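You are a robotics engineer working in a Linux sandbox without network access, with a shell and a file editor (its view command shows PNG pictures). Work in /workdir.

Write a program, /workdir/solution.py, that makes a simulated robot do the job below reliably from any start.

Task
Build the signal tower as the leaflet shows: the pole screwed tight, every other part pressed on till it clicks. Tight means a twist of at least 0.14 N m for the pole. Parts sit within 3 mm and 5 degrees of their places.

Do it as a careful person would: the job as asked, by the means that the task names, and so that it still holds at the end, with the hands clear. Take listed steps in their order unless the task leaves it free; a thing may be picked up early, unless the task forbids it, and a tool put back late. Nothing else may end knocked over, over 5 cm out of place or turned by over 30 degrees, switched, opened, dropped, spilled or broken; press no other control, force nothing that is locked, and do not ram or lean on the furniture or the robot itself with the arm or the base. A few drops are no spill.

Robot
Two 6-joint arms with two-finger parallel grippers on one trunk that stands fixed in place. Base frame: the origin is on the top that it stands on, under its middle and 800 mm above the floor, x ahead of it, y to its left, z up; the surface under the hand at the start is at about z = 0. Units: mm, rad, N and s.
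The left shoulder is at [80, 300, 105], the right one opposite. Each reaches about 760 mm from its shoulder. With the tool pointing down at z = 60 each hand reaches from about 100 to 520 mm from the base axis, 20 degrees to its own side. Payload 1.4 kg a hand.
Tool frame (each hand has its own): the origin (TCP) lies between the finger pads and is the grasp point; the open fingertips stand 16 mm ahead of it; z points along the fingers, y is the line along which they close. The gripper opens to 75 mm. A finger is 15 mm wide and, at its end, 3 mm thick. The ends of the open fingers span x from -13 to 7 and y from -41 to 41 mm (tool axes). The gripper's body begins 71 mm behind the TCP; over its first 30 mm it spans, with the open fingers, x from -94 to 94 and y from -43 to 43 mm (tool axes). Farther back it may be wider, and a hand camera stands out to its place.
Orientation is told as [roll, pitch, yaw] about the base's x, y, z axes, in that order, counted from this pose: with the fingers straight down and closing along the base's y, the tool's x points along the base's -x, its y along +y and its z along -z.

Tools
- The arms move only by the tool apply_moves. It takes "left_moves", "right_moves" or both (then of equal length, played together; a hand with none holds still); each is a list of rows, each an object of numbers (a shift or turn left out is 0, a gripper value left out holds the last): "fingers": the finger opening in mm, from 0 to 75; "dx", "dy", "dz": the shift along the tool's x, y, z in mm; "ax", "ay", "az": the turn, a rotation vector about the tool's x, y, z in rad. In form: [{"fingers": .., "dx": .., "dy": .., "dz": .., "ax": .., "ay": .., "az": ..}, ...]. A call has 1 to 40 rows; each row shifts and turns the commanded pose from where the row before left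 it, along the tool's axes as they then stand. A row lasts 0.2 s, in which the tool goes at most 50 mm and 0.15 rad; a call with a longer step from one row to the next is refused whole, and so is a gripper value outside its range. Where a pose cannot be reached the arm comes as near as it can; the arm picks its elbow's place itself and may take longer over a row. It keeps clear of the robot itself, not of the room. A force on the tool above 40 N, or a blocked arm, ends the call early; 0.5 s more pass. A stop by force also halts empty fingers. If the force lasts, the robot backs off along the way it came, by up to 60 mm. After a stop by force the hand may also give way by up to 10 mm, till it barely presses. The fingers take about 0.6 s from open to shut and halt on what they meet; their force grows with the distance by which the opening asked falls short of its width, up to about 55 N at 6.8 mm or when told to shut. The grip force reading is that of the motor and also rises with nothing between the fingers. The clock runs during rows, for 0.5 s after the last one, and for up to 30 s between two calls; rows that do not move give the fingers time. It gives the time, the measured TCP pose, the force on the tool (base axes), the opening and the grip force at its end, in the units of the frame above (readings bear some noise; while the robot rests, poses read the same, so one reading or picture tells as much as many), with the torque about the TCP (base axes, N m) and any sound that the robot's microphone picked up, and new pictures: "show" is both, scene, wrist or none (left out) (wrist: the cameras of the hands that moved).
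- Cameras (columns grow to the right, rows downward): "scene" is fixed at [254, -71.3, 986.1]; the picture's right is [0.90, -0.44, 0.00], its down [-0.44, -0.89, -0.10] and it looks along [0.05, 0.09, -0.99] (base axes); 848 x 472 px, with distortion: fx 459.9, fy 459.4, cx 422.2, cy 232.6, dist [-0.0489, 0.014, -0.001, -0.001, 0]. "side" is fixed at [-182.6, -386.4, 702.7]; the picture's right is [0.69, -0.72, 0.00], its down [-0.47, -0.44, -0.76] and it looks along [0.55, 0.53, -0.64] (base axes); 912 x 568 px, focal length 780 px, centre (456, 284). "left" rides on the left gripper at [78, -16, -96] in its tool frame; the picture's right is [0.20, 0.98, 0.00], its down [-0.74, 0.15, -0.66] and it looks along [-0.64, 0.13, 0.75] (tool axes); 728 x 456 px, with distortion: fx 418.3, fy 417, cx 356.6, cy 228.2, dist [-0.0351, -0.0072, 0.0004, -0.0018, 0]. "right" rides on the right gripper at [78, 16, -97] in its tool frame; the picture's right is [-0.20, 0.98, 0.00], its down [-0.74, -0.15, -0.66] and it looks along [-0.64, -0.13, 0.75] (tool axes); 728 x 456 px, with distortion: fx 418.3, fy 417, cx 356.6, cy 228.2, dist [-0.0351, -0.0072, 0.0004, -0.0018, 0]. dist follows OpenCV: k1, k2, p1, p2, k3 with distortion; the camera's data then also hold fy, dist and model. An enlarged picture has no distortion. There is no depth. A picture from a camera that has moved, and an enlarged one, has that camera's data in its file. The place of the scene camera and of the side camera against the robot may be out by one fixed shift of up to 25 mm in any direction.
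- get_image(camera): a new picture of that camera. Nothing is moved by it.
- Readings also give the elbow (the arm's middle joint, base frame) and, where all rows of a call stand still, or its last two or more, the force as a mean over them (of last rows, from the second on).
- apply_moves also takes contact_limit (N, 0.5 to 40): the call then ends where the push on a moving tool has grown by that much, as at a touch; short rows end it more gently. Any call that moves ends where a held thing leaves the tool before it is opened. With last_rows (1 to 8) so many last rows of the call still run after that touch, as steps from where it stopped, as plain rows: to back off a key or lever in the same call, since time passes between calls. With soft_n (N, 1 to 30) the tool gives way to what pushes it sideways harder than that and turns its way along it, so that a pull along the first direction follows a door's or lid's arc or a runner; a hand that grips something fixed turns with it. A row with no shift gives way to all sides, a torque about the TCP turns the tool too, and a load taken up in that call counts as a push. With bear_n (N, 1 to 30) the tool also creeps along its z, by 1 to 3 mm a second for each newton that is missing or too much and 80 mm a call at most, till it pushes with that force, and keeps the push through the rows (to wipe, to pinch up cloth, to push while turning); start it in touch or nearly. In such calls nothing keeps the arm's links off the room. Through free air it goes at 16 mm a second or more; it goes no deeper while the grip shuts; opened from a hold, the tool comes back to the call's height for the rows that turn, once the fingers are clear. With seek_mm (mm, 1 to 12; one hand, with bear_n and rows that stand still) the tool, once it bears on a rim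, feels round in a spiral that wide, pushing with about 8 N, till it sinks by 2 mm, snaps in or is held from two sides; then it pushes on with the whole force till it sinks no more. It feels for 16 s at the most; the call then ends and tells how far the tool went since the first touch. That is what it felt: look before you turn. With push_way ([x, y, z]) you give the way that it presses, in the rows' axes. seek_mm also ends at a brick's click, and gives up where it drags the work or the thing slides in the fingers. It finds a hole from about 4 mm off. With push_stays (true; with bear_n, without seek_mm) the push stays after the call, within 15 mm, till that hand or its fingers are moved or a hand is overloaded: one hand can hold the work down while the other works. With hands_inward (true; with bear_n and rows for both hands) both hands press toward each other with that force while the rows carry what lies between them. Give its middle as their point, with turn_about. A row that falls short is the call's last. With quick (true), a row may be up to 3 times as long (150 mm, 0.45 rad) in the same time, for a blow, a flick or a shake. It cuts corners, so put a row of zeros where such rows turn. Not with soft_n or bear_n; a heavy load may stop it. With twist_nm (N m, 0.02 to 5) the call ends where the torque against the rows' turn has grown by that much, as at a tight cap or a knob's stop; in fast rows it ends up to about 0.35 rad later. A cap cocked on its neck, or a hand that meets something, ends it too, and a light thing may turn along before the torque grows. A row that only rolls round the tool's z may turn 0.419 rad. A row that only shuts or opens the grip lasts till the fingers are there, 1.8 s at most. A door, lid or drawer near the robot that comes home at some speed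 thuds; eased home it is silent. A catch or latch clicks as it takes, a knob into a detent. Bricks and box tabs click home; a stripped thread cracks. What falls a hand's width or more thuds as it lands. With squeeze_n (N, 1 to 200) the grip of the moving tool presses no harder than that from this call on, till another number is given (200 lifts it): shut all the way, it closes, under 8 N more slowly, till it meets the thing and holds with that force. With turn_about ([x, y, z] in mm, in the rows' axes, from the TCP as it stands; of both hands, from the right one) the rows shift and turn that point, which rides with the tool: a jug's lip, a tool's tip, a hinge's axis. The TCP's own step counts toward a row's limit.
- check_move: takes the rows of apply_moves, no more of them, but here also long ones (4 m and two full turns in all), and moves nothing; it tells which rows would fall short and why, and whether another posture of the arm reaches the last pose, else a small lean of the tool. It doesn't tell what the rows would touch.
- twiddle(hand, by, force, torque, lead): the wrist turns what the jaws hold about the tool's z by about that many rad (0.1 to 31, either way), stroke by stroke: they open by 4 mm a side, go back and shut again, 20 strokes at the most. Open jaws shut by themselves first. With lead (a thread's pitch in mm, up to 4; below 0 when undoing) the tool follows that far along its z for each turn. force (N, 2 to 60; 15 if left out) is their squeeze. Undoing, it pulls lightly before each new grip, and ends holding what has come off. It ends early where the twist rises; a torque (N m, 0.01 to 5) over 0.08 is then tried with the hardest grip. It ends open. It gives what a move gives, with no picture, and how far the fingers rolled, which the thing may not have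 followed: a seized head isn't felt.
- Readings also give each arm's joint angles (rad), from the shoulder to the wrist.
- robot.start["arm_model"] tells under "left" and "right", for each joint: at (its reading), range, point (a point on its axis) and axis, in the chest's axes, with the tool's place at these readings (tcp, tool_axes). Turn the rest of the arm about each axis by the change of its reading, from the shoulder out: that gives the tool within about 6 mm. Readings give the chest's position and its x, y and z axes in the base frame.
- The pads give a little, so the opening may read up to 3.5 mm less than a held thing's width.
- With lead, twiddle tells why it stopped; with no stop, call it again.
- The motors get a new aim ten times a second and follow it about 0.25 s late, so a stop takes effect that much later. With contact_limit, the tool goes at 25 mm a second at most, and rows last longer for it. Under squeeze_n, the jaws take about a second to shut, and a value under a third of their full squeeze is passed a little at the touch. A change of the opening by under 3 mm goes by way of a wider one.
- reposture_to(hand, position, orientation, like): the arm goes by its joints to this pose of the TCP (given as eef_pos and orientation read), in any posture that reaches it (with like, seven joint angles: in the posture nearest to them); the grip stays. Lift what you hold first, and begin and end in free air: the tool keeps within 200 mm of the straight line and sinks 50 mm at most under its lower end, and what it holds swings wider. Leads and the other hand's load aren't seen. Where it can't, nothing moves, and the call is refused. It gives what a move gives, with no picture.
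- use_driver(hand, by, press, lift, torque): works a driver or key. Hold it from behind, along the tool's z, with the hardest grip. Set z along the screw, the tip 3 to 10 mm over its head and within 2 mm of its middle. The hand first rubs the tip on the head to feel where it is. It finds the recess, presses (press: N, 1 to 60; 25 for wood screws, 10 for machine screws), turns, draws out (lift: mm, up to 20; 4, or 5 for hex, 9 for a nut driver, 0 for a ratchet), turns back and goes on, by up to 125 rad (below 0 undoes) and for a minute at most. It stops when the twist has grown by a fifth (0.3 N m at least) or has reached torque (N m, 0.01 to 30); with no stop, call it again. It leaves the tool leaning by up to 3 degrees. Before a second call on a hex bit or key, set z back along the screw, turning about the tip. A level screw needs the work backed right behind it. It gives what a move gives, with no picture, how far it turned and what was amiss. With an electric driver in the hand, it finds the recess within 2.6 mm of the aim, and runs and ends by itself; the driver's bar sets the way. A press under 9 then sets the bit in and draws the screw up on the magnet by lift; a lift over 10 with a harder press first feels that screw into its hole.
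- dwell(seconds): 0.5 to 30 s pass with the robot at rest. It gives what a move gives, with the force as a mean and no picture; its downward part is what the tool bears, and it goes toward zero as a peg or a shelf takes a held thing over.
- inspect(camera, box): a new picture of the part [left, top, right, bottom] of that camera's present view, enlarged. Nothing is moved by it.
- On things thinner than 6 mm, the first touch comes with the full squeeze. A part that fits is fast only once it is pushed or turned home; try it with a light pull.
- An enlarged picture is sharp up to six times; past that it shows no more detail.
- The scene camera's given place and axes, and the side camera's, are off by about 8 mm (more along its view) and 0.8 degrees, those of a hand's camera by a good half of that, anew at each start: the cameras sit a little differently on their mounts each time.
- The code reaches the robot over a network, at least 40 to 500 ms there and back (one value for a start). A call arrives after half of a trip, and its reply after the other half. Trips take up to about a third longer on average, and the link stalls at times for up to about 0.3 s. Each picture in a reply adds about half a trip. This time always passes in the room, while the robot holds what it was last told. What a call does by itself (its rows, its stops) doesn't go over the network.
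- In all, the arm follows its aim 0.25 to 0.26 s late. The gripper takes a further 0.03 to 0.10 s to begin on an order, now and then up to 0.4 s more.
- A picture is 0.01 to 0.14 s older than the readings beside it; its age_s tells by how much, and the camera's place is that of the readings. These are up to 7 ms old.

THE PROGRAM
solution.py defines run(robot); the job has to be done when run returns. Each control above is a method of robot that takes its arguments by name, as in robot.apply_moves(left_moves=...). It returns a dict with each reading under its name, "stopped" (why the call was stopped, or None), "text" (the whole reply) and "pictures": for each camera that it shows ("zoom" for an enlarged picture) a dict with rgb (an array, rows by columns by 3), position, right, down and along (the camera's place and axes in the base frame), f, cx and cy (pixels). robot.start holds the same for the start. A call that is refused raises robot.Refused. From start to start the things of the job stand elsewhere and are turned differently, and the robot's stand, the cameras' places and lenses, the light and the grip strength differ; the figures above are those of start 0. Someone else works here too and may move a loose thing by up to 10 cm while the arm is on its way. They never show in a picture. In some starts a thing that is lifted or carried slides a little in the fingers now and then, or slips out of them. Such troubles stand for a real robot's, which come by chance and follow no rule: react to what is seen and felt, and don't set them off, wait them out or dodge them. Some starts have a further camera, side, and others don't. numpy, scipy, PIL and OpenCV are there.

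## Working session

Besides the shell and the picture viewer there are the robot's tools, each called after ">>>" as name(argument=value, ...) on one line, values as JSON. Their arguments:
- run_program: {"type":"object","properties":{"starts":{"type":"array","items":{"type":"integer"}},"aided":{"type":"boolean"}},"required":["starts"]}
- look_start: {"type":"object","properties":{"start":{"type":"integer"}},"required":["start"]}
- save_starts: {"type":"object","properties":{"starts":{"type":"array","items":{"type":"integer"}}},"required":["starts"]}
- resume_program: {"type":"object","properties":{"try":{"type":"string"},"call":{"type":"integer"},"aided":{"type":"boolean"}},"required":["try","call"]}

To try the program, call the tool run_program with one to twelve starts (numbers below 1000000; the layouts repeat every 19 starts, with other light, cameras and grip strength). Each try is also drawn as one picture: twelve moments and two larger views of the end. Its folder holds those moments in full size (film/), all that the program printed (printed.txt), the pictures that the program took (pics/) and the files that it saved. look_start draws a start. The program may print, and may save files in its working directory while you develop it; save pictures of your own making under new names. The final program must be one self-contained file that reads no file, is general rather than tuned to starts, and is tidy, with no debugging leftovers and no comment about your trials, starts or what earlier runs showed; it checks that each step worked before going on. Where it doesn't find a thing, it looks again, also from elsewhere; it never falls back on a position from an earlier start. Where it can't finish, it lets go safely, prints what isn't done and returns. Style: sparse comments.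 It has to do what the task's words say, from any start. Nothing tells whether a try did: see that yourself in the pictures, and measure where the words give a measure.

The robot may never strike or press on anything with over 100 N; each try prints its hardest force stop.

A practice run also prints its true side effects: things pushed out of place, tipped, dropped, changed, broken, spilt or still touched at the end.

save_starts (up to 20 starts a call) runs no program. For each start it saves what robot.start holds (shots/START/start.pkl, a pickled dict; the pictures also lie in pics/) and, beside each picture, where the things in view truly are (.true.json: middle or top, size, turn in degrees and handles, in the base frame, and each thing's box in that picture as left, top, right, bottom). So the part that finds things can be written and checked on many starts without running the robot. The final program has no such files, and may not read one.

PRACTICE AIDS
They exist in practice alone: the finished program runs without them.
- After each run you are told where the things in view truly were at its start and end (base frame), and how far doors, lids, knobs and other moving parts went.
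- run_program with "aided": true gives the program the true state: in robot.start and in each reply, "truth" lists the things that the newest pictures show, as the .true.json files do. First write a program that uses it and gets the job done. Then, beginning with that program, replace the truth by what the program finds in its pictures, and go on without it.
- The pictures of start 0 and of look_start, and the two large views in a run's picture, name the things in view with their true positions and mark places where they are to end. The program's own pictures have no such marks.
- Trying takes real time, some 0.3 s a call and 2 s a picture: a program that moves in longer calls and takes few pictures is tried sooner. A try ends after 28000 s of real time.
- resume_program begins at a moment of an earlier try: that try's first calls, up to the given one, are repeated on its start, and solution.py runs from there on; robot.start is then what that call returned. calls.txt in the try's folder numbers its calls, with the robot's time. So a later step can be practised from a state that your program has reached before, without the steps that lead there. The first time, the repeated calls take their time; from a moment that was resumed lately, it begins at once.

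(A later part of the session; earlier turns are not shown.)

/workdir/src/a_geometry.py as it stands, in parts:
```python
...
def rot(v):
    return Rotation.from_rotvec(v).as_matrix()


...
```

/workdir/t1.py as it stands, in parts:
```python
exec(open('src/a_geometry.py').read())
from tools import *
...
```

```bash
cd /workdir && cat src/e_world.py src/xbase.py src/x9.py t2.py tools.py lib.py mk.sh show.py
```

```text
# ---------------------------------------------------------------- obstacles and paths

AREA = np.array([[40., -380], [640, 520]])
CLUTTER_TOP = 75.
LEAFLET_SIZE, LEAFLET_LEAN = np.array([420., 297]), np.radians(64)

# Balls that fill a finger (x, z, radius) and the rest of the left hand (x, y, z, radius), in the tool's frame.
FINGER_BALLS = np.array([(5, 14.5, 1.5), (0, 14.5, 1.5), (-5, 14.5, 1.5), (4, 7, 3), (-3, 7, 3), (-10, 7, 3),
                         (3, -2, 4.5), (-6, -2, 4.5), (-15, -2, 4.5), (2, -14, 7), (-12, -14, 7), (-25, -14, 7),
                         (0, -28, 10), (-18, -28, 10), (-36, -28, 10), (-2, -44, 14), (-28, -44, 14), (-54, -44, 14),
                         (-8, -60, 14), (-45, -60, 14), (-80, -60, 14)])
HAND_BALLS = np.array([(-44, 15, -98, 32), (-44, -15, -98, 32), (-5, 0, -98, 30), (-70, 0, -92, 26), (-44, 0, -135, 35),
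                       (35, -5, -120, 14), (60, -10, -118, 14), (88, -16, -107, 22)])


def outside(*excess):
    """Signed distance to a box, from how far a point lies beyond each pair of its faces."""
    return np.sqrt(sum(np.maximum(e, 0) ** 2 for e in excess)) + np.minimum(np.maximum.reduce(excess), 0)


def cylinder(X, pose, radius, height):
    d = X - pose.p
    h = d @ pose.axis
    return outside(np.sqrt(np.maximum(np.einsum("...i,...i", d, d) - h * h, 0)) - radius, abs(h - height / 2) - height / 2)


def leaflet_frame(yaw):
    """Axes along the leaflet's lower edge, up its face, and into it."""
    return about(2, yaw) @ about(1, np.pi / 2 - LEAFLET_LEAN) @ np.array([[0., 0, 1], [1, 0, 0], [0, 1, 0]])


class World:
    """What stands on the table, as far as it has been seen."""

    def __init__(self, arms):
        self.fixtures = [(Pose(np.zeros(3), UP), 25, 900), (Pose(np.zeros(3), UP), 50, 70)]
        self.fixtures += [(Pose(arm.chain.base * [1, 1, 0], UP), 48, 150) for arm in arms]
        self.things = {}
        self.layers = []
        self.leaflet = None

    def cells(self, X):
        cell = np.clip(X[..., :2] - AREA[0], 0, AREA[1] - AREA[0] - 1).astype(int)
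        return cell[..., 0], cell[..., 1]

    def gap(self, X, without=None):
        """Distance from points to the nearest obstacle other than the table."""
        gaps = [cylinder(X, *fixture) for fixture in self.fixtures]
        gaps += [cylinder(X, pose, radius, height) for name, (shape, pose) in self.things.items() if name != without
                 for radius, height in shape.bulk]
        cells = self.cells(X)
        gaps += [outside(away[cells], X[..., 2] - height) for height, away in self.layers]
        if self.leaflet is not None:
            s, u, n = np.moveaxis((X - self.leaflet[0]) @ leaflet_frame(self.leaflet[1]), -1, 0)
            gaps.append(outside(abs(s) - LEAFLET_SIZE[0] / 2, u - LEAFLET_SIZE[1], -n))
        return np.min(gaps, 0)

    def clearance(self, arm, q, opening, held=None, without=None):
        """For postures q: the gaps of the hand's, the load's and the links' balls, their middles and their radii."""
        shoulder, elbow, wrist, cross, p, R = arm.chain.links(q)
        x, z, r = FINGER_BALLS.T
        balls = [np.c_[x, side * (opening / 2 + r), z, r] for side in (1, -1)] + [HAND_BALLS * [1, arm.side, 1, 1]]
        if held:
            shape, pose = held
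            balls += [[(*pose.at(h), shape.radius * 1.2) for h in shape.height * np.array([.15, .5, .85])]]
        balls = np.vstack(balls)
        X = p[..., None, :] + balls[:, :3] @ np.swapaxes(R, -1, -2)
        upper = unit(elbow - shoulder)[..., None, :]
        along = np.clip(((X - shoulder[..., None, :]) * upper).sum(-1, keepdims=True), 0, Chain.UPPER)
        own = np.linalg.norm(X - shoulder[..., None, :] - along * upper, axis=-1) - 42
        links = [cross, wrist, *(elbow + k * (wrist - elbow) for k in (0, .25, .5, .75)), (shoulder + elbow) / 2]
        X = np.concatenate([X, np.stack(links, -2)], -2)
        radii = np.r_[balls[:, 3], [45] * len(links)]
        gaps = self.gap(X, without)
        gaps[..., :len(balls)] = np.minimum(gaps[..., :len(balls)], own)
        return gaps - radii, X, radii


def shifted(arm, q, shift):
    """The posture with the TCP shifted, and the tool leaning outward no more than it must; None if there is none."""
    p, R = arm.pose(q)
    options = arm.joints(p + shift, rot(np.outer(np.radians(np.arange(0, 60, 3)), heading(q[0] - np.pi / 2))) @ R)
    options = options[arm.room(options) > .03]
    return options[0] if len(options) else None


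def route(world, arm, goal, opening, held=None, without=None):
    """Stations to a posture that keep off what is known, and above what may not be."""
    def detours(q):
        vias = [shifted(arm, q, up * UP - back * heading(q[0])) for up, back in zip(*grid((40, 85, 140, 220), (0, 90)))]
        return np.array([q] + [via for via in vias if via is not None])

    def cost(a, b):
        path = np.linspace(a, b, 16)
        gaps, X, radii = world.clearance(arm, path, opening, held, without)
        gap, low = gaps.min(-1), (X[..., 2] - radii).min(-1)
        tip = np.gradient(X[..., 0, :], axis=0)
        length = np.linalg.norm(tip, axis=-1) + 100 * np.linalg.norm(b - a, axis=-1) / 15
        return (length * (1 + (np.maximum(35 - gap, 0) / 5) ** 2 + 500 * (np.minimum(gap, low) < 2))
                + np.linalg.norm(tip[..., :2], axis=-1) * np.maximum(CLUTTER_TOP - low, 0)).sum(0)

    first, last = detours(arm.aim + arm.offsets), detours(goal)
    total = cost(first[:1], first)[:, None] + cost(first[:, None], last[None]) + cost(last, last[:1])
    i, j = np.unravel_index(total.argmin(), total.shape)
    return [first[i]] * (i > 0) + [last[j]] * (j > 0) + [goal]


def viewpoints(world, arm, target, distances, without=None):
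    """Postures from which the hand's camera sees a point above the fingers, and their lines of sight."""
    lean, side, roll, distance = grid(np.radians(np.arange(-5, 62, 8)), np.radians(np.arange(-45, 46, 15)),
                                      np.radians(np.arange(-90, 91, 22.5)), distances)
    R = about(2, bearing(target - arm.chain.base)) @ about(1, -lean) @ about(0, side) @ about(2, roll) @ DOWN
    sight = R @ arm.mount[1] @ unit(np.array([0, -.26, 1]))
    q = arm.joints(target - distance[:, None] * sight - R @ arm.mount[0], R)
    fine = arm.room(q) > .1
    q, sight, distance = q[fine], sight[fine], distance[fine]
    gaps, X, radii = world.clearance(arm, q, 75.)
    ray = target - sight[:, None] * np.linspace(60, distance, 8).T[..., None]
    fine = (gaps.min(-1) > 25) & ((X[..., 2] - radii).min(-1) > CLUTTER_TOP) & (world.gap(ray, without).min(-1) > 12)
    return q[fine], sight[fine]

import pickle,os
np.set_printoptions(precision=2,suppress=True,linewidth=160)
def ori(az,lean,roll=0): return about(2,np.radians(az))@about(1,-np.radians(lean))@DOWN@about(2,np.radians(roll))
LOG=[]
class Count:
    def __init__(s,robot,n=0): s.r=robot; s.n=n; s.start=robot.start; s.Refused=robot.Refused
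    def __getattr__(s,k):
        def f(**kw):
            s.n+=1; return getattr(s.r,k)(**kw)
        return f
def save(tag,robot,arms,**kw):
    st=[{k:v for k,v in a.__dict__.items() if k not in('robot','chain')}|dict(base=a.chain.base) for a in arms]
    kw={k:(('P',v.p,v.axis) if isinstance(v,Pose) else v) for k,v in kw.items()}
    pickle.dump((robot.n,st,kw),open(f'state_{tag}.pkl','wb')); print('CHECKPOINT',tag,robot.n)
def restore(robot,path):
    n,st,kw=pickle.load(open(path,'rb')); robot=Count(robot,n); arms=[]
    for d in st:
        a=Arm.__new__(Arm); a.chain=Chain(d.pop('base')); a.__dict__.update(d); a.robot=robot; arms.append(a)
    return robot,arms,{k:(Pose(*v[1:]) if isinstance(v,tuple) and isinstance(v[0],str) and v[0]=='P' else v) for k,v in kw.items()}
def extra(r): return [l for l in r['text'].split('\n') if not l.startswith(('left_','right_','time_s','chest','left joints','right joints','truth'))]
def note(a,tag):
    r=a.reply; h=a.name; p,R=a.pose()
    print(tag,r['time_s'],'p',p,'z',np.degrees(R[:2,2]).round(1),'dq',np.round(1000*(a.aim-a.read)).astype(int),'F',r[h+'_wrist_force'],r[h+'_moment'],'open',r[h+'_opening'],r[h+'_gripper_force'],r['stopped'] or '',extra(r) or '')
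def keep(tag,v,*more):
    LOG.append((tag,dict(rgb=v.rgb,f=v.f[0],fy=v.f[1],cx=v.c[0],cy=v.c[1]),v.t,v.R,more)); pickle.dump(LOG,open('log.pkl','wb'))
def true(robot,name,cam='side'):
    r=robot.get_image(camera=cam); t=[t for t in r['truth'] if t['name']==name]
    return [(t['centre'],t['tilt'],t['yaw']) for t in t]
def calib(robot,arms,foot):
    sight=[]; tips={}
    for a in arms:
        d=foot-a.chain.base; az0=np.degrees(np.arctan2(d[1],d[0])); home=a.q.copy(); tp=[]
        for az,lean,roll,dist,x,y in [(0,15,0,270,0,-.26),(0,15,0,260,.55,-.26),(0,15,0,260,-.55,-.26),(0,12,75,260,0,-.26),(0,35,0,330,0,-.26),(0,25,0,400,0,0),(0,12,-75,260,0,-.26),(20,5,0,220,0,-.26)]:
            R=ori(az0+az,lean,roll); C=R@a.mount[1]; t=foot+10*UP-dist*C@unit(np.array([x,y,1])); p=t-R@a.mount[0]; p[2]=max(p[2],105)
            q=a.joints(p,R)
            if not a.room(q)>.05: print('skip',az,lean,roll,q); continue
            a.go([q],settle=True); v=a.look()
            pose,sc=refind(v,FOOT,Pose(foot,UP),50,(-14,-7,0,7,14),reach=4)
            vv=View(dict(rgb=v.rgb,f=v.f[0],fy=v.f[1],cx=v.c[0],cy=v.c[1]),*a.mount); tip,s2=find_tips(vv,75.)
            print('cal',a.name,pose.p-foot,np.degrees(pose.axis[:2]),sc,tip,s2); keep('cal',v,a.pose(),a.opening,v.read)
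            if sc>.6: sight.append((a,v.read,pose.within(v.t,v.R)))
            if s2>.7: tp.append((tip-a.mount[0])@a.mount[1])
        tips[a.name]=[np.median(tp,0)]*3
        a.go([home])
    f=calibrate(arms,sight,tips,foot)
    for a in arms: print(a.name,np.degrees(a.offsets),a.mount_error[:3],np.degrees(a.mount_error[3:]),a.zoom)
    for a,read,seen in sight:
        P=Pose(seen.p*[1,1,a.zoom],seen.axis).out_of(*a.camera(read+a.offsets)); print('  res',P.p-f,np.degrees(P.axis[:2]))
    print('foot',f,foot); return f
def azof(a,p): return np.degrees(np.arctan2(*(p-a.chain.base)[1::-1]))
def pick(a,shape,guess,h,lean,tag,opening=None,roll=0,z=8):
    R=ori(azof(a,guess.p),lean,roll); g=np.array([0,0,z])
    p=guess.at(h)-R@g; p0=a.pose()[0]; a.go([a.joints(np.array([p0[0],p0[1],max(p0[2],150)]),ori(azof(a,p0),40)),a.joints(np.array([p[0],p[1],max(p0[2],150)]),ori(azof(a,guess.p),40,roll)),a.joints(p-55*R[:,2],R)],settle=True,fingers=75)
    v=a.look(guess.at(shape.height/2),55); pose,sc=refind(v,shape,guess,15,(-6,0,6),tilt_spread=1.); keep(tag,v,a.pose(),a.opening,pose.p,pose.axis); print(tag,'found',pose.p,pose.p-guess.p,pose.tilt,sc)
    pose=Pose(pose.p+(v.t-pose.p)*(guess.p[2]-pose.p[2])/(v.t[2]-pose.p[2])*.5,UP)
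    p=pose.at(h)-R@g; a.go(a.line(p-25*R[:,2],R),fingers=opening or min(75,2*shape.radius+22)); a.go(a.line(p,R),settle=True); note(a,'at grasp'); print(' want',p)
    a.fingers(0,squeeze_n=200); a.fingers(0); note(a,'shut'); held=pose.within(*a.pose())
    a.go(a.line(p+40*UP,R)); 
    v=a.look(held.out_of(*a.pose()).at(shape.height/2),45); P,sc=fit(v,shape,held.out_of(*a.pose()),spread=(3,3,3),tilt_spread=4); H=P.within(*a.pose()); keep(tag+'held',v,a.pose(),a.opening,P.p,P.axis)
    print('held',held.p,held.axis,'->',H.p,H.axis,sc); return H
K=np.array([80,80,80,10,10,10.])
def loaded(a,q,point,F,M=(0,0,0)):
    J=a.chain.jacobian(q,point); return q+(J[:3].T@F/1000+J[3:].T@np.array(M,float))/K
def wrench(a,point):
    J=a.chain.jacobian(a.q,point); J[:3]/=1000; return np.linalg.solve(J.T,K*(a.aim-a.read))
def yaws(robot):
    r=robot.get_image(camera='scene'); return [(t['name'],t['centre'],t['yaw'],t['tilt']) for t in r['truth'] if t['name'] in('pole','tower foot')]
def put(a,shape,H,seat,below,belowpose,lean,tag,entry=13,forces=(2,4,6,8,10,12,15,18,22),off=(0,0,0)):
    # tool turned so that the part is upright
    R=ori(azof(a,seat),lean); R=upright(R@H.axis)@R
    def at(z): return a.joints(seat+z*UP-R@H.p,R)
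    p0=a.pose()[0]; hi=max(seat[2]+70,130)
    a.go([a.joints(np.array([p0[0],p0[1],hi]),ori(azof(a,p0),max(lean,40))),a.joints(np.array([seat[0],seat[1],hi]),ori(azof(a,seat),max(lean,40))),at(entry+12)],settle=True); note(a,'over'); print('  room',a.room(a.q))
    v=a.look(seat+10*UP,55); keep(tag+'over',v,a.pose(),a.opening)
    P,sc=fit(v,shape,H.out_of(*a.pose()),spread=(3,3,3),tilt_spread=4); print('  held',P.within(*a.pose()).p-H.p,P.tilt,sc)
    v.blockers.append(solid(shape,P)); B,sc=fit(v,below,belowpose,spread=(3,3,1),tilt_spread=.5); print('  below',B.p-belowpose.p,sc)
    seat=seat+(B.p-belowpose.p)*[1,1,0]*(sc>.6)+off
    def where(t): note(a,t); P=H.out_of(*a.pose()); print('      bottom',P.p-seat,np.degrees(P.axis[:2]))
    a.go([at(entry+3)],settle=True); where('hover')
    for z in np.arange(entry-2,-1,-4): a.go([at(z)]); where(f'z{z}')
    for F in forces:
        q=at(0); a.go([loaded(a,q,seat,-F*UP)],step=12); where(f'F{F}')
        if 'snap' in a.heard or 'click' in a.heard: break
    a.go([at(0)],step=12); where('eased')
    a.go([loaded(a,at(0),seat,3*UP)],step=12); where('pull')
    a.go([at(0)],step=12)
    a.fingers(min(75,2*shape.radius+20)); p,R=a.pose(); a.go(a.line(p-45*R[:,2]+25*UP,R),settle=True); keep(tag+'done',a.look(seat+10*UP,60),a.pose(),a.opening)
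    print(tag,true(a.robot,tag))
def base(T,name,shape): return Pose(np.array(T[name]['centre'])-shape.height/2*UP,UP)
import time
SHAPES={'pole':POLE,'terminal unit':TERMINAL,'top cover':COVER,'tower foot':FOOT}
for c in ('green','yellow','red'): SHAPES[c+' lens']=LENS; SHAPES[c+' plug-in lamp']=LAMP
def top_view(robot,scale=1.25):
    plain=robot.start['pictures']['scene']; t,R=camera_pose(plain)
    whole=View(plain,t,R)
    x,y=np.meshgrid(*(np.arange(b,a,-1/scale) for a,b in AREA.T),indexing='ij'); X=np.dstack([x,y,0*x])
    u=whole.project(X); inside=whole.holds(u,0); low,high=u[inside].min(0)-8,u[inside].max(0)+8
    low,high=np.maximum(low,0),np.minimum(high,whole.size)
    size=whole.size*whole.scale(X[inside].mean(0))/scale; count=np.ceil((high-low)/size-.15).astype(int); step=(high-low)/count
    rgb=np.zeros(X.shape,np.uint8); depth=np.full(X.shape[:2],1.)
    for i,j in zip(*grid(range(count[0]),range(count[1]))):
        box=np.r_[np.maximum(low+step*[i,j]-8,0),np.minimum(low+step*[i+1,j+1]+8,whole.size)].round()
        pic=robot.inspect(camera='scene',box=box.tolist())['pictures']['zoom']; tile=View(pic,*camera_pose(pic)); print('tile',box,tile.size,tile.f,np.abs(tile.R-R).max())
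        u=tile.project(X); d=np.minimum(u,tile.size-1-u).min(-1); m=d>depth
        rgb[m]=cv2.remap(tile.rgb,u.astype(np.float32),None,cv2.INTER_LINEAR)[m]; depth[m]=d[m]
    c=(AREA[1]-t[:2])[::-1]*scale
    return View(dict(rgb=rgb,f=scale*t[2],cx=c[0],cy=c[1]),t,np.array([[0.,-1,0],[-1,0,0],[0,0,-1]]))
def park(world,a):
    goal=np.array([a.side*1.55,-.25,1.75,.9,0,0]); a.go(route(world,a,goal,75.),fingers=75); note(a,'parked')
def run(robot):
    t0=time.process_time()
    T={t['name']:t for t in robot.start['truth']}
    arms=[Arm(robot,h) for h in ('left','right')]; world=World(arms); world.leaflet=(np.array([475.,40,0]),0.)
    for a in arms: park(world,a)
    v=top_view(robot); r=robot.get_image(camera='scene'); T.update({t['name']:t for t in r['truth']}); keep('top',v,T)
    for n,s in SHAPES.items():
        if n in T: world.things[n]=(s,Pose(np.array(T[n]['centre'])-s.height/2*UP,UP))
        else: print('no truth',n)
    foot=world.things['tower foot'][1].p; sight=[]; tips={}
    for a in arms:
        Q,S=viewpoints(world,a,foot+10*UP,(230,290,370),'tower foot'); chosen=[]; far=np.full(len(Q),9.); tp=[]
        feat=Q*[3,2,2,1.5,1.3,.7]; ok=S[:,2]<-.45; Q,feat=Q[ok],feat[ok]; far=np.linalg.norm(feat-feat.mean(0),axis=1); far=-far
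        for k in range(7):
            i=far.argmax(); chosen.append(Q[i]); d=np.linalg.norm(feat-feat[i],axis=1); far=d if k==0 else np.minimum(far,d)
        while chosen:
            q=chosen.pop(int(np.argmin([abs(c-a.q).max() for c in chosen])))
            stop=a.go(route(world,a,q,75.)); note(a,'cal'); v=a.look(); print('   q',q)
            pose,sc=refind(v,FOOT,Pose(foot,UP),50,(-14,-7,0,7,14),reach=4)
            tip,s2=find_tips(View(dict(rgb=v.rgb,f=v.f[0],fy=v.f[1],cx=v.c[0],cy=v.c[1]),*a.mount),75.)
            print('   ',pose.p-foot,np.degrees(pose.axis[:2]),round(sc,2),tip,round(s2,2)); keep('cal',v,a.pose(),a.opening,v.read,a.name,a.mount)
            if sc>.6: sight.append((a,v.read,pose.within(v.t,v.R)))
            if s2>.7: tp.append((tip-a.mount[0])@a.mount[1])
        tips[a.name]=[np.median(tp,0)]*3 if tp else []
        f=calibrate([a],sight,tips,foot); print(a.name,np.degrees(a.offsets),a.mount_error[:3],np.degrees(a.mount_error[3:]),a.zoom,f-foot)
        for b,read,seen in sight:
            if b is a: P=Pose(seen.p*[1,1,a.zoom],seen.axis).out_of(*a.camera(read+a.offsets)); print('  res',P.p-f,np.degrees(P.axis[:2]))
        a.offsets[0]+=bearing(foot-a.chain.base)-bearing(f-a.chain.base)
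        for n,(s,pose) in world.things.items():
            if n=='tower foot' or ('lens' in n)!=(a.side<0): continue
            c=pose.at(s.height/2); Q,S=viewpoints(world,a,c,(200,240,290),n); first=None
            if not len(Q): print('no view',n); continue
            for want in (62,30):
                cost=abs(np.degrees(np.arcsin(-S[:,2]))-want)/10+abs(Q-a.q).max(1)+np.linalg.norm(a.pose(Q)[0]-c,axis=1)/60+.5*abs(Q[:,4:]).sum(1)
                i=cost.argmin(); stop=a.go(route(world,a,Q[i],75.)); note(a,n); keep(n,a.look(c,60),a.pose(),a.opening,a.name,a.q)
        park(world,a)
    print('cpu',time.process_time()-t0)
from lib import *
import time
class Rb: start=load(0)
arms=[Arm(Rb,h) for h in('left','right')]; w=World(arms); w.leaflet=(np.array([475.,40,0]),0.); a=arms[0]
print(leaflet_frame(0.))
goal=np.array([1.55,-.25,1.75,.9,0,0]); print(a.chain.links(goal)[:5]); t=time.time(); print(route(w,a,goal,75.),time.time()-t)
t=time.time(); Q,S=viewpoints(w,a,np.array([422,96,10.]),(230,290,370)); print(len(Q),time.time()-t,S[:,2].min())
import pickle, json, numpy as np, cv2
def load(s): return pickle.load(open(f'/workdir/shots/{s}/start.pkl','rb'))
def truth(s):
    out={}
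    import glob
    for f in glob.glob(f'/workdir/shots/{s}/pics/*.true.json'):
        for t in json.load(open(f))['things']: out.setdefault(t['name'],t)
    return out
def sheet(ims,cols,name,scale=1):
    h=max(i.shape[0] for i in ims); w=max(i.shape[1] for i in ims)
    rows=(len(ims)+cols-1)//cols
    S=np.zeros((rows*h,cols*w,3),np.uint8)
    for k,i in enumerate(ims):
        S[k//cols*h:k//cols*h+i.shape[0],k%cols*w:k%cols*w+i.shape[1]]=i
    if scale!=1: S=cv2.resize(S,None,fx=scale,fy=scale,interpolation=cv2.INTER_AREA if scale<1 else cv2.INTER_CUBIC)
    cv2.imwrite(name,S[...,::-1])
import glob
for f in sorted(glob.glob('/workdir/src/[a-w]_*.py')): exec(compile(open(f).read(),f,'exec'),globals())
from tools import *
np.set_printoptions(precision=2,suppress=True,linewidth=170)
def draw(view,shape,pose,im=None,col=(0,255,255),z=1,step=None):
    im=cv2.resize(view.rgb,None,fx=z,fy=z,interpolation=cv2.INTER_CUBIC) if im is None else im
    X,T=view.outline(shape,pose,step or max(.5,5/view.scale(pose.p)/z)); X=X[view.sees(X)]
    for u in view.project(X):
        x,y=np.round((u+.5)*z-.5).astype(int); im[max(y,0):y+2,max(x,0):x+2]=col
    return im
#!/bin/bash
# mk.sh extra files...
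cd /workdir; cat src/[a-w]_*.py "$@" > solution.py; python3 -m py_compile solution.py
import sys,glob
from lib import *
d=sorted(glob.glob('runs/*'))[-1] if len(sys.argv)<2 else glob.glob(f'runs/{sys.argv[1]}*')[0]
L=[e for e in pickle.load(open(d+'/log.pkl','rb')) if e[0]!='cal']; print([e[0] for e in L])
sheet([np.clip(255*(e[1]['rgb']/255)**.7,0,255).astype(np.uint8) for e in L],2 if len(L)<5 else 3 if len(L)<10 else 4,'v/a.png',1 if len(L)<5 else .75 if len(L)<10 else .6)
```

```bash
cd /workdir && python3 - <<'E'
s=open('src/a_geometry.py').read()
s=s.replace('''    return Rotation.from_rotvec(v).as_matrix()
''','''    return Rotation.from_rotvec(np.reshape(v, (-1, 3))).as_matrix().reshape(np.shape(v) + (3,))
''')
open('src/a_geometry.py','w').write(s)
E
python3 t2.py && ./mk.sh src/xbase.py src/x9.py
```

```text
[[ 0.    0.44  0.9 ]
 [ 1.    0.    0.  ]
 [ 0.    0.9  -0.44]]
(array([ 60.42, 320.  , 105.2 ]), array([ 59.06, 254.7 , 360.99]), array([ 64.05, 494.79, 438.17]), array([ 65.09, 544.76, 383.61]), array([ 66.75, 624.63, 231.26]))Traceback (most recent call last):
  File "/workdir/t2.py", line 6, in <module>
    goal=np.array([1.55,-.25,1.75,.9,0,0]); print(a.chain.links(goal)[:5]); t=time.time(); print(route(w,a,goal,75.),time.time()-t)
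                                                                                                 ~~~~~^^^^^^^^^^^^^^
  File "/workdir/src/e_world.py", line 107, in route
    return [first[i]] * (i > 0) + [last[j]] * (j > 0) + [goal]
           ~~~~~~~~~~~^~~~~~~~~
TypeError: can't multiply sequence by non-int of type 'numpy.bool'
```

```bash
cd /workdir && sed -i 's/return \[first\[i\]\] \* (i > 0) + \[last\[j\]\] \* (j > 0) + \[goal\]/return ([first[i]] if i else []) + ([last[j]] if j else []) + [goal]/' src/e_world.py && python3 t2.py && ./mk.sh src/xbase.py src/x9.py
```

```text
[[ 0.    0.44  0.9 ]
 [ 1.    0.    0.  ]
 [ 0.    0.9  -0.44]]
(array([ 60.42, 320.  , 105.2 ]), array([ 59.06, 254.7 , 360.99]), array([ 64.05, 494.79, 438.17]), array([ 65.09, 544.76, 383.61]), array([ 66.75, 624.63, 231.26]))
[array([ 1.55, -0.25,  1.75,  0.9 ,  0.  ,  0.  ])] 0.08992671966552734
359 0.0464015007019043 -0.9767353447869708
```

>>> run_program(starts=[1,4,9,15], aided=true)

```text
start 1: the program ran to its end; ended at 128 s after 73 calls; force stops 0; side effects: none; picture: runs/014_start1/film.png
truly, at the start (base frame, mm): tower foot middle [275.0, 13.0, 17.0], turned -90.0 degrees; pole middle [295.0, 275.0, 43.0], turned 170.0 degrees; terminal unit middle [314.0, 136.0, 26.0], turned 63.0 degrees; green plug-in lamp middle [383.0, 152.0, 28.0], turned 176.0 degrees; green lens middle [425.0, -5.0, 24.0], turned 72.0 degrees; yellow plug-in lamp middle [413.0, 277.0, 20.0], turned 87.0 degrees; yellow lens middle [179.0, -87.0, 24.0], turned 79.0 degrees; red plug-in lamp middle [403.0, 226.0, 20.0], turned -99.0 degrees; red lens middle [329.0, -94.0, 30.0], turned 150.0 degrees; top cover middle [233.0, 150.0, 17.0], turned 53.0 degrees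; two-stud link middle [415.0, -340.0, 8.0], turned -34.0 degrees; two-stud link middle [442.0, -321.0, 7.0], turned 10.0 degrees; clear spacer middle [340.0, -345.0, 16.0], turned -90.0 degrees; power lead middle [305.0, -300.0, 10.0]; two-stud link middle [433.0, -385.0, 8.0], turned 178.0 degrees; white diode module middle [340.0, -401.0, 25.0], turned -90.0 degrees
truly, at the end (base frame, mm): tower foot middle [275.0, 13.0, 17.0], turned -90.0 degrees; pole middle [295.0, 275.0, 43.0], turned 170.0 degrees; terminal unit middle [314.0, 136.0, 26.0], turned 63.0 degrees; green plug-in lamp middle [383.0, 152.0, 28.0], turned 176.0 degrees; green lens middle [425.0, -5.0, 24.0], turned 72.0 degrees; yellow plug-in lamp middle [413.0, 277.0, 20.0], turned 87.0 degrees; yellow lens middle [179.0, -87.0, 24.0], turned 79.0 degrees; red plug-in lamp middle [403.0, 226.0, 20.0], turned -99.0 degrees; red lens middle [329.0, -94.0, 30.0], turned 150.0 degrees; top cover middle [233.0, 150.0, 17.0], turned 53.0 degrees; fan switch module middle [201.0, 540.0, 16.0], turned -90.0 degrees; battery block middle [229.0, 582.0, 16.0], turned -90.0 degrees; speed knob middle [201.0, 484.0, 25.0], turned to -0.0 degrees (shut 0.0, open 180.0); speed control module middle [201.0, 484.0, 10.0], turned -90.0 degrees; three-stud link middle [257.0, 540.0, 16.0], turned -90.0 degrees; fuse module middle [172.0, -429.0, 9.0], turned -90.0 degrees
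truly, parts that move: speed knob turns from 0 (shut) to 180 (open) degrees: -0 at the start, -0 to -0 on the way, -0 at the end; fan switch slides from 0 (shut) to 6 (open) mm: 0 at the start, 0 to 0 on the way, 0 at the end; slide switch slides from 0 (shut) to 6 (open) mm: 0 at the start, 0 to 0 on the way, 0 at the end; fan turns from 0 (shut) to 360 (open) degrees: -0 at the start, -0 to -0 on the way, -0 at the end
 9 -12  -6  -5] F [0.9, 0.5, 1.6] [-0.04, 0.0, 0.02] open 75.0 0.0  
   q [ 0.52 -0.49  2.41  0.63  0.55 -1.19]
    [-6.76  2.49  6.23] [ 1.41 -0.76] 0.91 [ 4.48 -2.65 11.32] 0.92
cal 91.2 p [209.9 -64.  147.8] z [10.5 15.6] dq [  4  10 -14   7  -4  13] F [-0.5, -0.6, -0.5] [0.06, 0.02, -0.02] open 75.0 0.1  
   q [ 1.01 -0.1   1.82  1.09 -0.01 -0.04]
    [-4.64  2.05  3.64] [ 1.7  -0.34] 0.91 [ 4.54 -2.69 11.34] 0.93
cal 96.1 p [ 134.9 -109.1  177.3] z [42.3 11.7] dq [  5   2   7   1 -11   7] F [0.1, 0.2, 0.4] [0.02, 0.06, -0.02] open 75.0 0.1  
   q [ 1.93 -0.23  2.12  1.36 -0.88  0.35]
    [-6.1  -0.89 -0.75] [2.24 0.71] 0.91 [ 4.79 -2.62 11.6 ] 0.82
cal 100.8 p [237.   25.7 120.8] z [ 25.6 -13.3] dq [-9 14 -1 -2  5  6] F [0.0, 0.2, 0.9] [-0.02, -0.02, 0.01] open 75.0 0.1  
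   q [ 1.38  0.55  1.34  1.43 -0.5   1.1 ]
    [-2.63  1.75  2.43] [ 1.62 -0.73] 0.93 [ 4.5  -2.62 11.21] 0.88
cal 105.0 p [ 333.5 -107.8  114.4] z [-14.6  28.8] dq [-6 -3  2 -3 12  5] F [0.3, 1.2, 0.1] [-0.04, 0.03, -0.03] open 75.0 0.0  
   q [0.43 0.2  1.67 1.29 0.61 1.81]
    [4.74 5.15 6.31] [-0.1  -1.12] 0.8 [ 4.62 -2.64 11.39] 0.88
right [-0.   -0.41  0.94 -0.38 -1.34  0.24] [ 2.89 -0.23  7.77] [-0.23  0.3   0.02] 0.9803636228109354 [-1.33 -1.45  0.  ]
  res [-2.11  0.2  -1.18] [0.49 0.88]
  res [-1.06 -0.12 -0.18] [ 0.04 -0.62]
  res [ 2.18 -0.27  0.31] [0.45 0.28]
  res [0.69 1.95 0.76] [0.59 0.22]
  res [-1.45 -0.05 -0.4 ] [1.15 0.69]
  res [ 0.57 -1.31  0.9 ] [ 0.78 -0.17]
  res [0.89 0.01 0.08] [-0.45 -0.07]
green lens 109.2 p [415.23 -25.49 104.67] z [8.2 6.9] dq [  3  11 -16   2  -4  -8] F [-0.9, -0.8, -1.2] [0.02, 0.01, 0.03] open 75.0 0.1  
green lens 112.6 p [358.29 -62.37 102.98] z [24.9 20.7] dq [ -4 -16   9  -3  -6  -9] F [1.2, 0.8, 0.7] [-0.02, 0.01, -0.02] open 75.0 0.1  
yellow lens 115.8 p [174.2  -97.83 104.67] z [2.  2.7] dq [ 6 -1 -5 11  7 -6] F [1.0, 0.5, -1.0] [-0.01, -0.02, -0.01] open 75.0 0.0  
yellow lens 117.8 p [ 160.73 -119.18   98.75] z [ 9.1 15.6] dq [ 3 -4  1 -8  5 -3] F [0.0, 1.3, 0.9] [-0.02, 0.01, 0.03] open 75.0 0.0  
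red lens 120.5 p [ 315.14 -100.91  109.5 ] z [2.8 1.9] dq [ -6  14 -29  21   4  -4] F [-1.5, -1.1, -1.0] [0.01, 0.01, 0.0] open 75.0 0.2  
red lens 122.9 p [ 283.12 -125.25   90.81] z [25.5 19.7] dq [ -5 -10   4  -7   1  -1] F [0.9, 1.8, 0.8] [-0.03, 0.04, 0.01] open 75.0 0.1  
parked 128.3 p [  68.64 -624.31  231.15] z [  0.9 -38.8] dq [-7  3 -3  3  3  1] F [0.3, 0.6, -0.2] [0.0, -0.01, -0.01] open 75.0 0.0  
cpu 18.017295374

start 4: the program ran to its end; ended at 135 s after 75 calls; force stops 0; side effects: none; picture: runs/014_start4/film.png
truly, at the start (base frame, mm): tower foot middle [359.0, 126.0, 17.0], turned -92.0 degrees; pole middle [471.0, 196.0, 13.0], turned -178.0 degrees; terminal unit middle [229.0, 377.0, 31.0], turned 115.0 degrees; green plug-in lamp middle [247.0, 232.0, 16.0], turned 79.0 degrees; green lens middle [481.0, 83.0, 24.0], turned -144.0 degrees; yellow plug-in lamp middle [468.0, 321.0, 28.0], turned -54.0 degrees; yellow lens middle [215.0, 74.0, 24.0], turned 25.0 degrees; red plug-in lamp middle [478.0, 375.0, 28.0], turned -166.0 degrees; red lens middle [436.0, 0.0, 30.0], turned -21.0 degrees; top cover middle [270.0, 286.0, 21.0], turned -90.0 degrees; white diode module middle [390.0, -301.0, 25.0], turned -90.0 degrees; two-stud link middle [390.0, -343.0, 16.0], turned -90.0 degrees; clear spacer middle [390.0, -245.0, 16.0], turned -90.0 degrees; resistor module middle [363.0, -273.0, 10.0], turned 0.0 degrees; lamp board middle [360.0, 316.0, 12.0], turned -90.0 degrees; clear spacer middle [390.0, -245.0, 9.0], turned -90.0 degrees
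truly, at the end (base frame, mm): tower foot middle [359.0, 126.0, 17.0], turned -92.0 degrees; pole middle [471.0, 196.0, 13.0], turned -178.0 degrees; terminal unit middle [229.0, 377.0, 31.0], turned 115.0 degrees; green plug-in lamp middle [247.0, 232.0, 16.0], turned 79.0 degrees; green lens middle [481.0, 83.0, 24.0], turned -144.0 degrees; yellow plug-in lamp middle [468.0, 321.0, 28.0], turned -54.0 degrees; yellow lens middle [215.0, 74.0, 24.0], turned 25.0 degrees; red plug-in lamp middle [478.0, 375.0, 28.0], turned -166.0 degrees; red lens middle [436.0, 0.0, 30.0], turned -21.0 degrees; top cover middle [270.0, 286.0, 21.0], turned -90.0 degrees; fan switch middle [251.0, 643.0, 24.0], slid to 0.0 (shut 0.0, open 6.0); speed knob middle [251.0, 584.0, 25.0], turned to -0.0 degrees (shut 0.0, open 180.0); fan switch module middle [251.0, 640.0, 16.0], turned -90.0 degrees; speed control module middle [251.0, 584.0, 10.0], turned -90.0 degrees; three-stud link middle [279.0, 556.0, 16.0], turned 0.0 degrees; battery block middle [279.0, 682.0, 16.0], turned -90.0 degrees
truly, parts that move: speed knob turns from 0 (shut) to 180 (open) degrees: -0 at the start, -0 to -0 on the way, -0 at the end; fan switch slides from 0 (shut) to 6 (open) mm: 0 at the start, 0 to 0 on the way, 0 at the end; slide switch slides from 0 (shut) to 6 (open) mm: 0 at the start, 0 to 0 on the way, 0 at the end; fan turns from 0 (shut) to 360 (open) degrees: -0 at the start, -0 to -0 on the way, -0 at the end
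] F [-1.5, -2.1, -0.1] [0.03, -0.01, 0.01] open 75.2 0.1  
   q [ 0.99  0.24  1.55  0.88 -0.01 -0.03]
    [ 1.84  0.58 -5.14] [1.37 1.39] 0.91 [ 0.58 -1.33 18.83] 0.92
cal 96.2 p [290.1  94.8 165.8] z [32.4 -2.6] dq [  6  17 -11   8 -11   8] F [-0.4, -2.2, -1.6] [0.0, 0.02, -0.05] open 75.2 0.1  
   q [ 1.33  0.71  0.92  1.42 -0.6   1.14]
    [ 3.67 -2.67 -1.87] [1.42 1.68] 0.92 [ 0.36 -1.31 18.62] 0.92
cal 99.8 p [417.2   4.3 111.3] z [-14.2  28.9] dq [ -2 -11   6  -3  13   3] F [1.2, 0.8, -0.1] [-0.06, 0.02, 0.01] open 75.2 0.0  
   q [0.58 0.71 0.92 1.42 0.6  1.61]
    [-3.43  3.76 -0.6 ] [0.18 0.32] 0.85 [ 0.48 -1.3  18.79] 0.93
cal 103.4 p [258.8 -50.2 152.7] z [36.4 26.4] dq [  8 -15  19 -16 -13  -4] F [0.6, 0.4, 0.9] [0.0, -0.03, 0.0] open 75.2 0.1  
   q [ 1.28 -0.43  2.43  0.34 -0.5   1.34]
    [ 5.16  3.   -7.99] [0.58 1.8 ] 0.92 [ 0.39 -1.29 18.85] 0.88
cal 109.7 p [262.9 145.8 154.4] z [23.1  6.8] dq [ -6  19 -21  15   8  -8] F [-1.5, -2.8, -0.6] [-0.01, -0.02, 0.03] open 75.2 0.1  
   q [ 1.16  0.61  0.94  1.32 -0.32 -1.78]
    [ 4.21 -5.34 -3.55] [2.09 0.24] 0.93 [ 0.52 -1.3  18.77] 0.95
right [ 0.17  0.24  0.5  -1.8  -0.17 -0.35] [ 1.22  0.98 -0.7 ] [-0.44 -0.06 -0.01] 0.9830443722649085 [2.64 4.52 0.  ]
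  res [-1.57 -0.09 -0.84] [-0.14  0.23]
  res [-0.13  0.05  0.98] [0.32 0.33]
  res [ 0.43  0.85 -0.21] [0.46 0.22]
  res [-0.98  0.2   0.53] [1.22 0.16]
  res [ 0.6  -0.27  0.01] [-0.45 -0.45]
  res [-0.17 -0.02 -0.25] [0.45 0.33]
  res [ 2.1  -0.67  0.35] [ 1.34 -0.51]
green lens 113.2 p [437.52  78.1  142.29] z [14.4 12.3] dq [ -2  23 -25   7  10   4] F [-3.1, -1.9, -1.6] [-0.04, -0.04, -0.05] open 75.2 0.2  
green lens 116.4 p [409.3   35.51 104.61] z [23.8 21.5] dq [  6 -19  19 -17  -2   8] F [0.9, 1.1, 0.5] [-0.03, 0.01, -0.04] open 75.2 0.1  
yellow lens 119.9 p [208.46  61.59 109.23] z [1.  3.1] dq [ 5  8  0 -4 -4  6] F [-0.9, -2.6, -1.1] [0.02, 0.02, 0.0] open 75.2 0.1  
yellow lens 121.9 p [195.48  34.7   92.37] z [ 9.4 23.6] dq [  2 -17  17 -12  -7   8] F [0.6, 1.9, 0.3] [-0.03, 0.06, 0.01] open 75.2 0.1  
red lens 124.9 p [407.58   0.51 111.68] z [17.3 -4. ] dq [ -4  12  -6   4 -14   4] F [-0.7, -1.7, -0.9] [-0.01, 0.01, -0.03] open 75.2 0.0  
red lens 128.3 p [392.36 -30.54  89.5 ] z [25.1 19.8] dq [ -5 -22  21 -18   5  -4] F [1.2, 0.8, 0.6] [0.0, 0.0, 0.01] open 75.2 0.2  
parked 134.6 p [  67.2  -625.9   226.18] z [  0.7 -38.3] dq [ -3  -8 -10   8   4   1] F [0.2, -1.6, 0.6] [0.0, -0.05, 0.02] open 75.2 0.1  
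cpu 18.437747386

start 9: the program ran to its end; ended at 133 s after 73 calls; force stops 0; side effects: none; picture: runs/014_start9/film.png
truly, at the start (base frame, mm): tower foot middle [273.0, 16.0, 17.0], turned -138.0 degrees; pole middle [171.0, 171.0, 13.0], turned -94.0 degrees; terminal unit middle [373.0, 166.0, 31.0], turned 57.0 degrees; green plug-in lamp middle [545.0, 256.0, 8.0], turned 70.0 degrees; green lens middle [477.0, -229.0, 36.0], turned -17.0 degrees; yellow plug-in lamp middle [453.0, 318.0, 9.0], turned -171.0 degrees; yellow lens middle [186.0, -122.0, 25.0], turned -124.0 degrees; red plug-in lamp middle [276.0, 135.0, 16.0], turned -113.0 degrees; red lens middle [456.0, -89.0, 30.0], turned -153.0 degrees; top cover middle [267.0, 253.0, 22.0], turned -80.0 degrees; clear spacer middle [390.0, -345.0, 16.0], turned -90.0 degrees; power lead middle [355.0, -300.0, 10.0]; clear spacer middle [390.0, -345.0, 9.0], turned -90.0 degrees; two-stud link middle [465.0, -340.0, 8.0], turned -34.0 degrees; resistor module middle [363.0, -373.0, 10.0], turned 0.0 degrees; lamp board middle [365.0, 212.0, 12.0], turned -94.0 degrees
truly, at the end (base frame, mm): tower foot middle [273.0, 16.0, 17.0], turned -138.0 degrees; pole middle [171.0, 171.0, 13.0], turned -94.0 degrees; terminal unit middle [373.0, 166.0, 31.0], turned 57.0 degrees; green plug-in lamp middle [545.0, 256.0, 8.0], turned 70.0 degrees; green lens middle [477.0, -229.0, 36.0], turned -17.0 degrees; yellow plug-in lamp middle [453.0, 318.0, 9.0], turned -171.0 degrees; yellow lens middle [186.0, -122.0, 25.0], turned -124.0 degrees; red plug-in lamp middle [276.0, 135.0, 16.0], turned -113.0 degrees; red lens middle [456.0, -89.0, 30.0], turned -153.0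 degrees; top cover middle [267.0, 253.0, 22.0], turned -80.0 degrees; fan switch module middle [251.0, 540.0, 16.0], turned -90.0 degrees; speed knob middle [251.0, 484.0, 25.0], turned to -0.0 degrees (shut 0.0, open 180.0); battery block middle [279.0, 582.0, 16.0], turned -90.0 degrees; fuse module middle [222.0, -429.0, 9.0], turned -90.0 degrees; speed control module middle [251.0, 484.0, 10.0], turned -90.0 degrees; buzzer module middle [278.0, -457.0, 9.0], turned -180.0 degrees
truly, parts that move: fan switch slides from 0 (shut) to 6 (open) mm: 0 at the start, 0 to 0 on the way, 0 at the end; speed knob turns from 0 (shut) to 180 (open) degrees: -0 at the start, -0 to -0 on the way, -0 at the end; slide switch slides from 0 (shut) to 6 (open) mm: 0 at the start, 0 to 0 on the way, 0 at the end; fan turns from 0 (shut) to 360 (open) degrees: -0 at the start, -0 to -0 on the way, -0 at the end
6] dq [ -3 -11  19 -17  -6  -8] F [0.0, 0.1, 1.4] [0.01, 0.0, -0.02] open 75.3 0.0  
   q [ 0.53 -0.49  2.4   0.63  0.54 -1.19]
    [ 4.82 -7.26  0.8 ] [1.69 1.65] 0.92 [1.83 0.67 7.67] 0.97
cal 93.2 p [209.3 -60.8 147.7] z [10.3 15.7] dq [  5   6 -11   8  -6  10] F [-0.3, -1.0, -1.6] [0.03, 0.01, -0.02] open 75.3 0.0  
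   q [ 1.01 -0.09  1.81  1.09 -0.01 -0.03]
    [ 6.73 -4.35  9.89] [0.11 1.44] 0.91 [1.95 0.55 7.86] 0.9
cal 97.8 p [ 133.5 -105.9  178.8] z [42.1 12.4] dq [  4   6  11   4 -10   3] F [0.9, -0.5, -0.2] [0.01, 0.0, 0.02] open 75.3 0.1  
   q [ 1.93 -0.22  2.12  1.35 -0.88  0.35]
    [ 4.7  10.16 21.48] [-0.52 -1.11] 0.91 [1.66 0.69 7.64] 0.9
cal 102.1 p [236.3  27.5 122.1] z [ 25.7 -13.1] dq [-5 18 -2 -4  5  1] F [0.0, 0.0, 0.6] [-0.01, 0.02, -0.05] open 75.3 0.0  
   q [ 1.38  0.55  1.33  1.43 -0.5   1.1 ]
    [ 4.88  3.94 19.06] [-1.62 -0.14] 0.9 [1.87 0.68 7.55] 0.97
cal 105.9 p [328.9 -32.1  99.2] z [-21.7  18.1] dq [-5 12  6 -5  8  2] F [-0.7, -0.4, 1.8] [-0.03, -0.01, 0.02] open 75.3 0.0  
   q [0.66 0.47 1.37 1.43 0.51 1.93]
    [ 3.78 -7.37  5.13] [-0.2   1.75] 0.79 [1.74 0.67 7.65] 0.92
right [-0.55 -0.01  1.11 -1.65  2.41  2.06] [-0.15 -3.56  9.7 ] [ 0.04  0.2  -0.27] 0.9791619225043932 [0.08 5.17 0.  ]
  res [-3.16 -0.24 -1.94] [0.36 0.6 ]
  res [-1.18 -0.05 -0.45] [ 0.25 -1.57]
  res [ 1.81 -0.33  0.68] [0.53 0.02]
  res [0.66 1.65 1.05] [1.02 0.23]
  res [-0.81  0.27 -0.47] [1.38 0.96]
  res [ 0.84 -0.3   1.52] [ 1.12 -0.09]
  res [ 0.58 -0.53 -0.13] [-0.02 -1.39]
green lens 110.6 p [ 470.73 -235.18  121.62] z [3.1 0.9] dq [-7 10 -3 -2 -5 -1] F [-0.6, 0.2, 0.0] [-0.01, 0.01, 0.01] open 75.3 0.0  
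green lens 113.6 p [ 454.8  -278.36   96.23] z [10.3 30.3] dq [-8 -9  6 -8 16 -2] F [0.4, 0.1, 0.2] [-0.04, 0.02, -0.01] open 75.3 0.0  
yellow lens 117.1 p [ 178.54 -126.65  108.33] z [1.7 3. ] dq [ -4 -12  15   5  -5  -1] F [0.5, 0.8, -0.1] [0.04, 0.03, 0.0] open 75.3 0.0  
yellow lens 119.3 p [ 145.7  -132.04   98.65] z [22.   6.1] dq [  5  -9  12  -5 -10  -5] F [-0.5, 1.2, 0.5] [-0.02, 0.02, 0.03] open 75.3 0.1  
red lens 123.0 p [426.4  -94.71 110.06] z [16.4  8.3] dq [-3  9 -4 -9  7 -9] F [-0.5, -0.5, -1.5] [0.01, -0.01, 0.0] open 75.3 0.1  
red lens 127.1 p [ 407.7  -111.98   97.26] z [29.2 15.7] dq [ 0  3 11 -8 -2 11] F [0.6, 0.4, 0.3] [0.01, 0.05, -0.03] open 75.3 0.0  
parked 132.5 p [  68.59 -623.28  225.67] z [  0.7 -38.1] dq [ -9  -2 -13   1   7   5] F [1.0, 0.4, -1.9] [-0.03, -0.02, -0.02] open 75.3 0.0  
cpu 17.942485069

start 15: the program ran to its end; ended at 146 s after 75 calls; force stops 0; side effects: none; picture: runs/014_start15/film.png
truly, at the start (base frame, mm): tower foot middle [383.0, 10.0, 17.0], turned -79.0 degrees; pole middle [303.0, 303.0, 13.0], turned -178.0 degrees; terminal unit middle [353.0, 148.0, 31.0], turned 16.0 degrees; green plug-in lamp middle [402.0, 216.0, 28.0], turned 146.0 degrees; green lens middle [361.0, -222.0, 36.0], turned 43.0 degrees; yellow plug-in lamp middle [497.0, 142.0, 28.0], turned -101.0 degrees; yellow lens middle [375.0, -128.0, 36.0], turned 8.0 degrees; red plug-in lamp middle [220.0, 239.0, 28.0], turned -27.0 degrees; red lens middle [229.0, 48.0, 24.0], turned -95.0 degrees; top cover middle [243.0, 157.0, 21.0], turned -16.0 degrees; clear spacer middle [390.0, -345.0, 16.0], turned -90.0 degrees; power lead middle [355.0, -300.0, 10.0]; clear spacer middle [390.0, -345.0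, 9.0], turned -90.0 degrees; two-stud link middle [465.0, -340.0, 8.0], turned -34.0 degrees; resistor module middle [363.0, -373.0, 10.0], turned 0.0 degrees; white diode module middle [390.0, -401.0, 25.0], turned -90.0 degrees
truly, at the end (base frame, mm): tower foot middle [383.0, 10.0, 17.0], turned -79.0 degrees; pole middle [303.0, 303.0, 13.0], turned -178.0 degrees; terminal unit middle [353.0, 148.0, 31.0], turned 16.0 degrees; green plug-in lamp middle [402.0, 216.0, 28.0], turned 146.0 degrees; green lens middle [361.0, -222.0, 36.0], turned 43.0 degrees; yellow plug-in lamp middle [497.0, 142.0, 28.0], turned -101.0 degrees; yellow lens middle [375.0, -128.0, 36.0], turned 8.0 degrees; red plug-in lamp middle [220.0, 239.0, 28.0], turned -27.0 degrees; red lens middle [229.0, 48.0, 24.0], turned -95.0 degrees; top cover middle [243.0, 157.0, 21.0], turned -16.0 degrees; fan switch module middle [251.0, 540.0, 16.0], turned -90.0 degrees; fuse module middle [222.0, -429.0, 9.0], turned -90.0 degrees; speed knob middle [251.0, 484.0, 25.0], turned to -0.0 degrees (shut 0.0, open 180.0); battery block middle [279.0, 582.0, 16.0], turned -90.0 degrees; buzzer module middle [278.0, -457.0, 9.0], turned -180.0 degrees; speed control module middle [251.0, 484.0, 10.0], turned -90.0 degrees
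truly, parts that move: fan switch slides from 0 (shut) to 6 (open) mm: 0 at the start, 0 to 0 on the way, 0 at the end; speed knob turns from 0 (shut) to 180 (open) degrees: -0 at the start, -0 to -0 on the way, -0 at the end; slide switch slides from 0 (shut) to 6 (open) mm: 0 at the start, 0 to 0 on the way, 0 at the end; fan turns from 0 (shut) to 360 (open) degrees: -0 at the start, -0 to -0 on the way, -0 at the end
 F [1.6, 1.0, 0.4] [0.0, -0.01, 0.0] open 74.6 0.1  
   q [ 0.79  0.16  1.56  1.1  -0.01 -0.03]
    [-2.67 11.59  0.75] [ 1.09 -1.44] 0.93 [ 1.44 -1.81 18.22] 0.88
cal 105.3 p [257.4   8.8 125.7] z [ 40.8 -16.5] dq [  3   5  -2  -1 -12   8] F [-0.4, 0.2, 0.8] [-0.01, 0.02, -0.02] open 74.6 0.0  
   q [ 1.38  0.62  1.34  1.41 -0.87  0.26]
    [-5.53  1.61 -7.08] [ 2.21 -1.28] 0.94 [ 1.42 -1.74 18.04] 0.75
cal 108.0 p [268.7 -42.9 124. ] z [44.5  2.4] dq [ -3 -12   7  -4   9   2] F [-0.6, 1.7, 0.0] [0.01, 0.0, 0.01] open 74.6 0.0  
   q [ 1.35  0.04  2.11  0.66 -0.84  0.93]
    [-2.12  8.77 -2.11] [ 1.63 -1.63] 0.91 [ 1.27 -1.7  18.08] 0.55
cal 111.2 p [ 330.9 -104.1  123.5] z [27.7 26.7] dq [ -8 -16  22 -19   5   5] F [1.0, 1.5, 0.4] [-0.03, 0.0, -0.02] open 74.6 0.1  
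   q [ 0.75 -0.4   2.41  0.38  0.01  1.58]
    [ 1.79 13.22  9.65] [-0.71 -1.62] 0.93 [ 1.52 -1.71 18.14] 0.73
cal 119.3 p [263.6 -38.9 120.5] z [32.  30.6] dq [  3  -8  11 -10  -1 -10] F [0.5, 0.9, 0.4] [-0.03, 0.02, 0.0] open 74.6 0.1  
   q [ 0.79 -0.48  2.56  0.17 -0.02 -1.58]
    [-5.22 14.59  6.41] [ 0.86 -2.37] 0.93 [ 1.46 -1.73 18.14] 0.78
right [-0.15 -0.24  0.92  0.74 -1.68  0.26] [ 1.29  1.23 -0.64] [-0.82  0.33  0.13] 0.990772918338863 [-4.17 -2.65  0.  ]
  res [-0.8   0.48 -0.54] [0.07 0.76]
  res [-2.32 -0.37  0.01] [-0.03  0.6 ]
  res [1.08 1.95 0.71] [0.34 0.08]
  res [-1.17 -0.97 -0.55] [1.41 0.13]
  res [ 0.26 -0.88 -0.3 ] [0.95 0.01]
  res [0.97 0.51 1.22] [-0.14  0.09]
  res [ 1.27 -0.23  0.37] [ 0.36 -0.11]
green lens 124.1 p [ 351.   -217.77  120.86] z [3.4 0.4] dq [-1  5  5 -2  7  3] F [0.0, 0.3, 0.4] [0.0, 0.02, 0.04] open 74.6 0.0  
green lens 127.2 p [ 308.08 -235.14   98.69] z [31.6  8. ] dq [ 5 -6  5 -5  0  5] F [1.9, 1.1, 0.9] [0.01, 0.01, -0.02] open 74.6 0.1  
yellow lens 130.1 p [ 361.74 -135.43  118.92] z [3.  1.5] dq [  5  14 -15   7   2   4] F [-3.0, -1.1, -0.5] [0.0, 0.0, 0.0] open 74.6 0.0  
yellow lens 132.7 p [ 326.61 -152.15   98.98] z [28.4 15.4] dq [ -2 -13  16 -15   3   4] F [0.5, 1.3, 0.6] [0.01, 0.02, 0.0] open 74.6 0.0  
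red lens 136.4 p [221.38  34.61 108.4 ] z [1.5 3.2] dq [  2  20 -21  10  -1   0] F [-0.1, -0.2, 0.3] [-0.01, 0.02, -0.03] open 74.6 0.0  
red lens 138.8 p [208.72   8.24  91.75] z [11.3 22.9] dq [  1 -12   7  -4   3   2] F [0.7, 1.6, 0.5] [-0.02, -0.02, -0.02] open 74.6 0.0  
parked 145.4 p [  67.41 -624.32  225.55] z [  0.9 -38.3] dq [ -2   0 -18  10   0  -3] F [0.0, 0.1, -1.1] [0.01, 0.0, -0.03] open 74.6 0.0  
cpu 18.530617248
```

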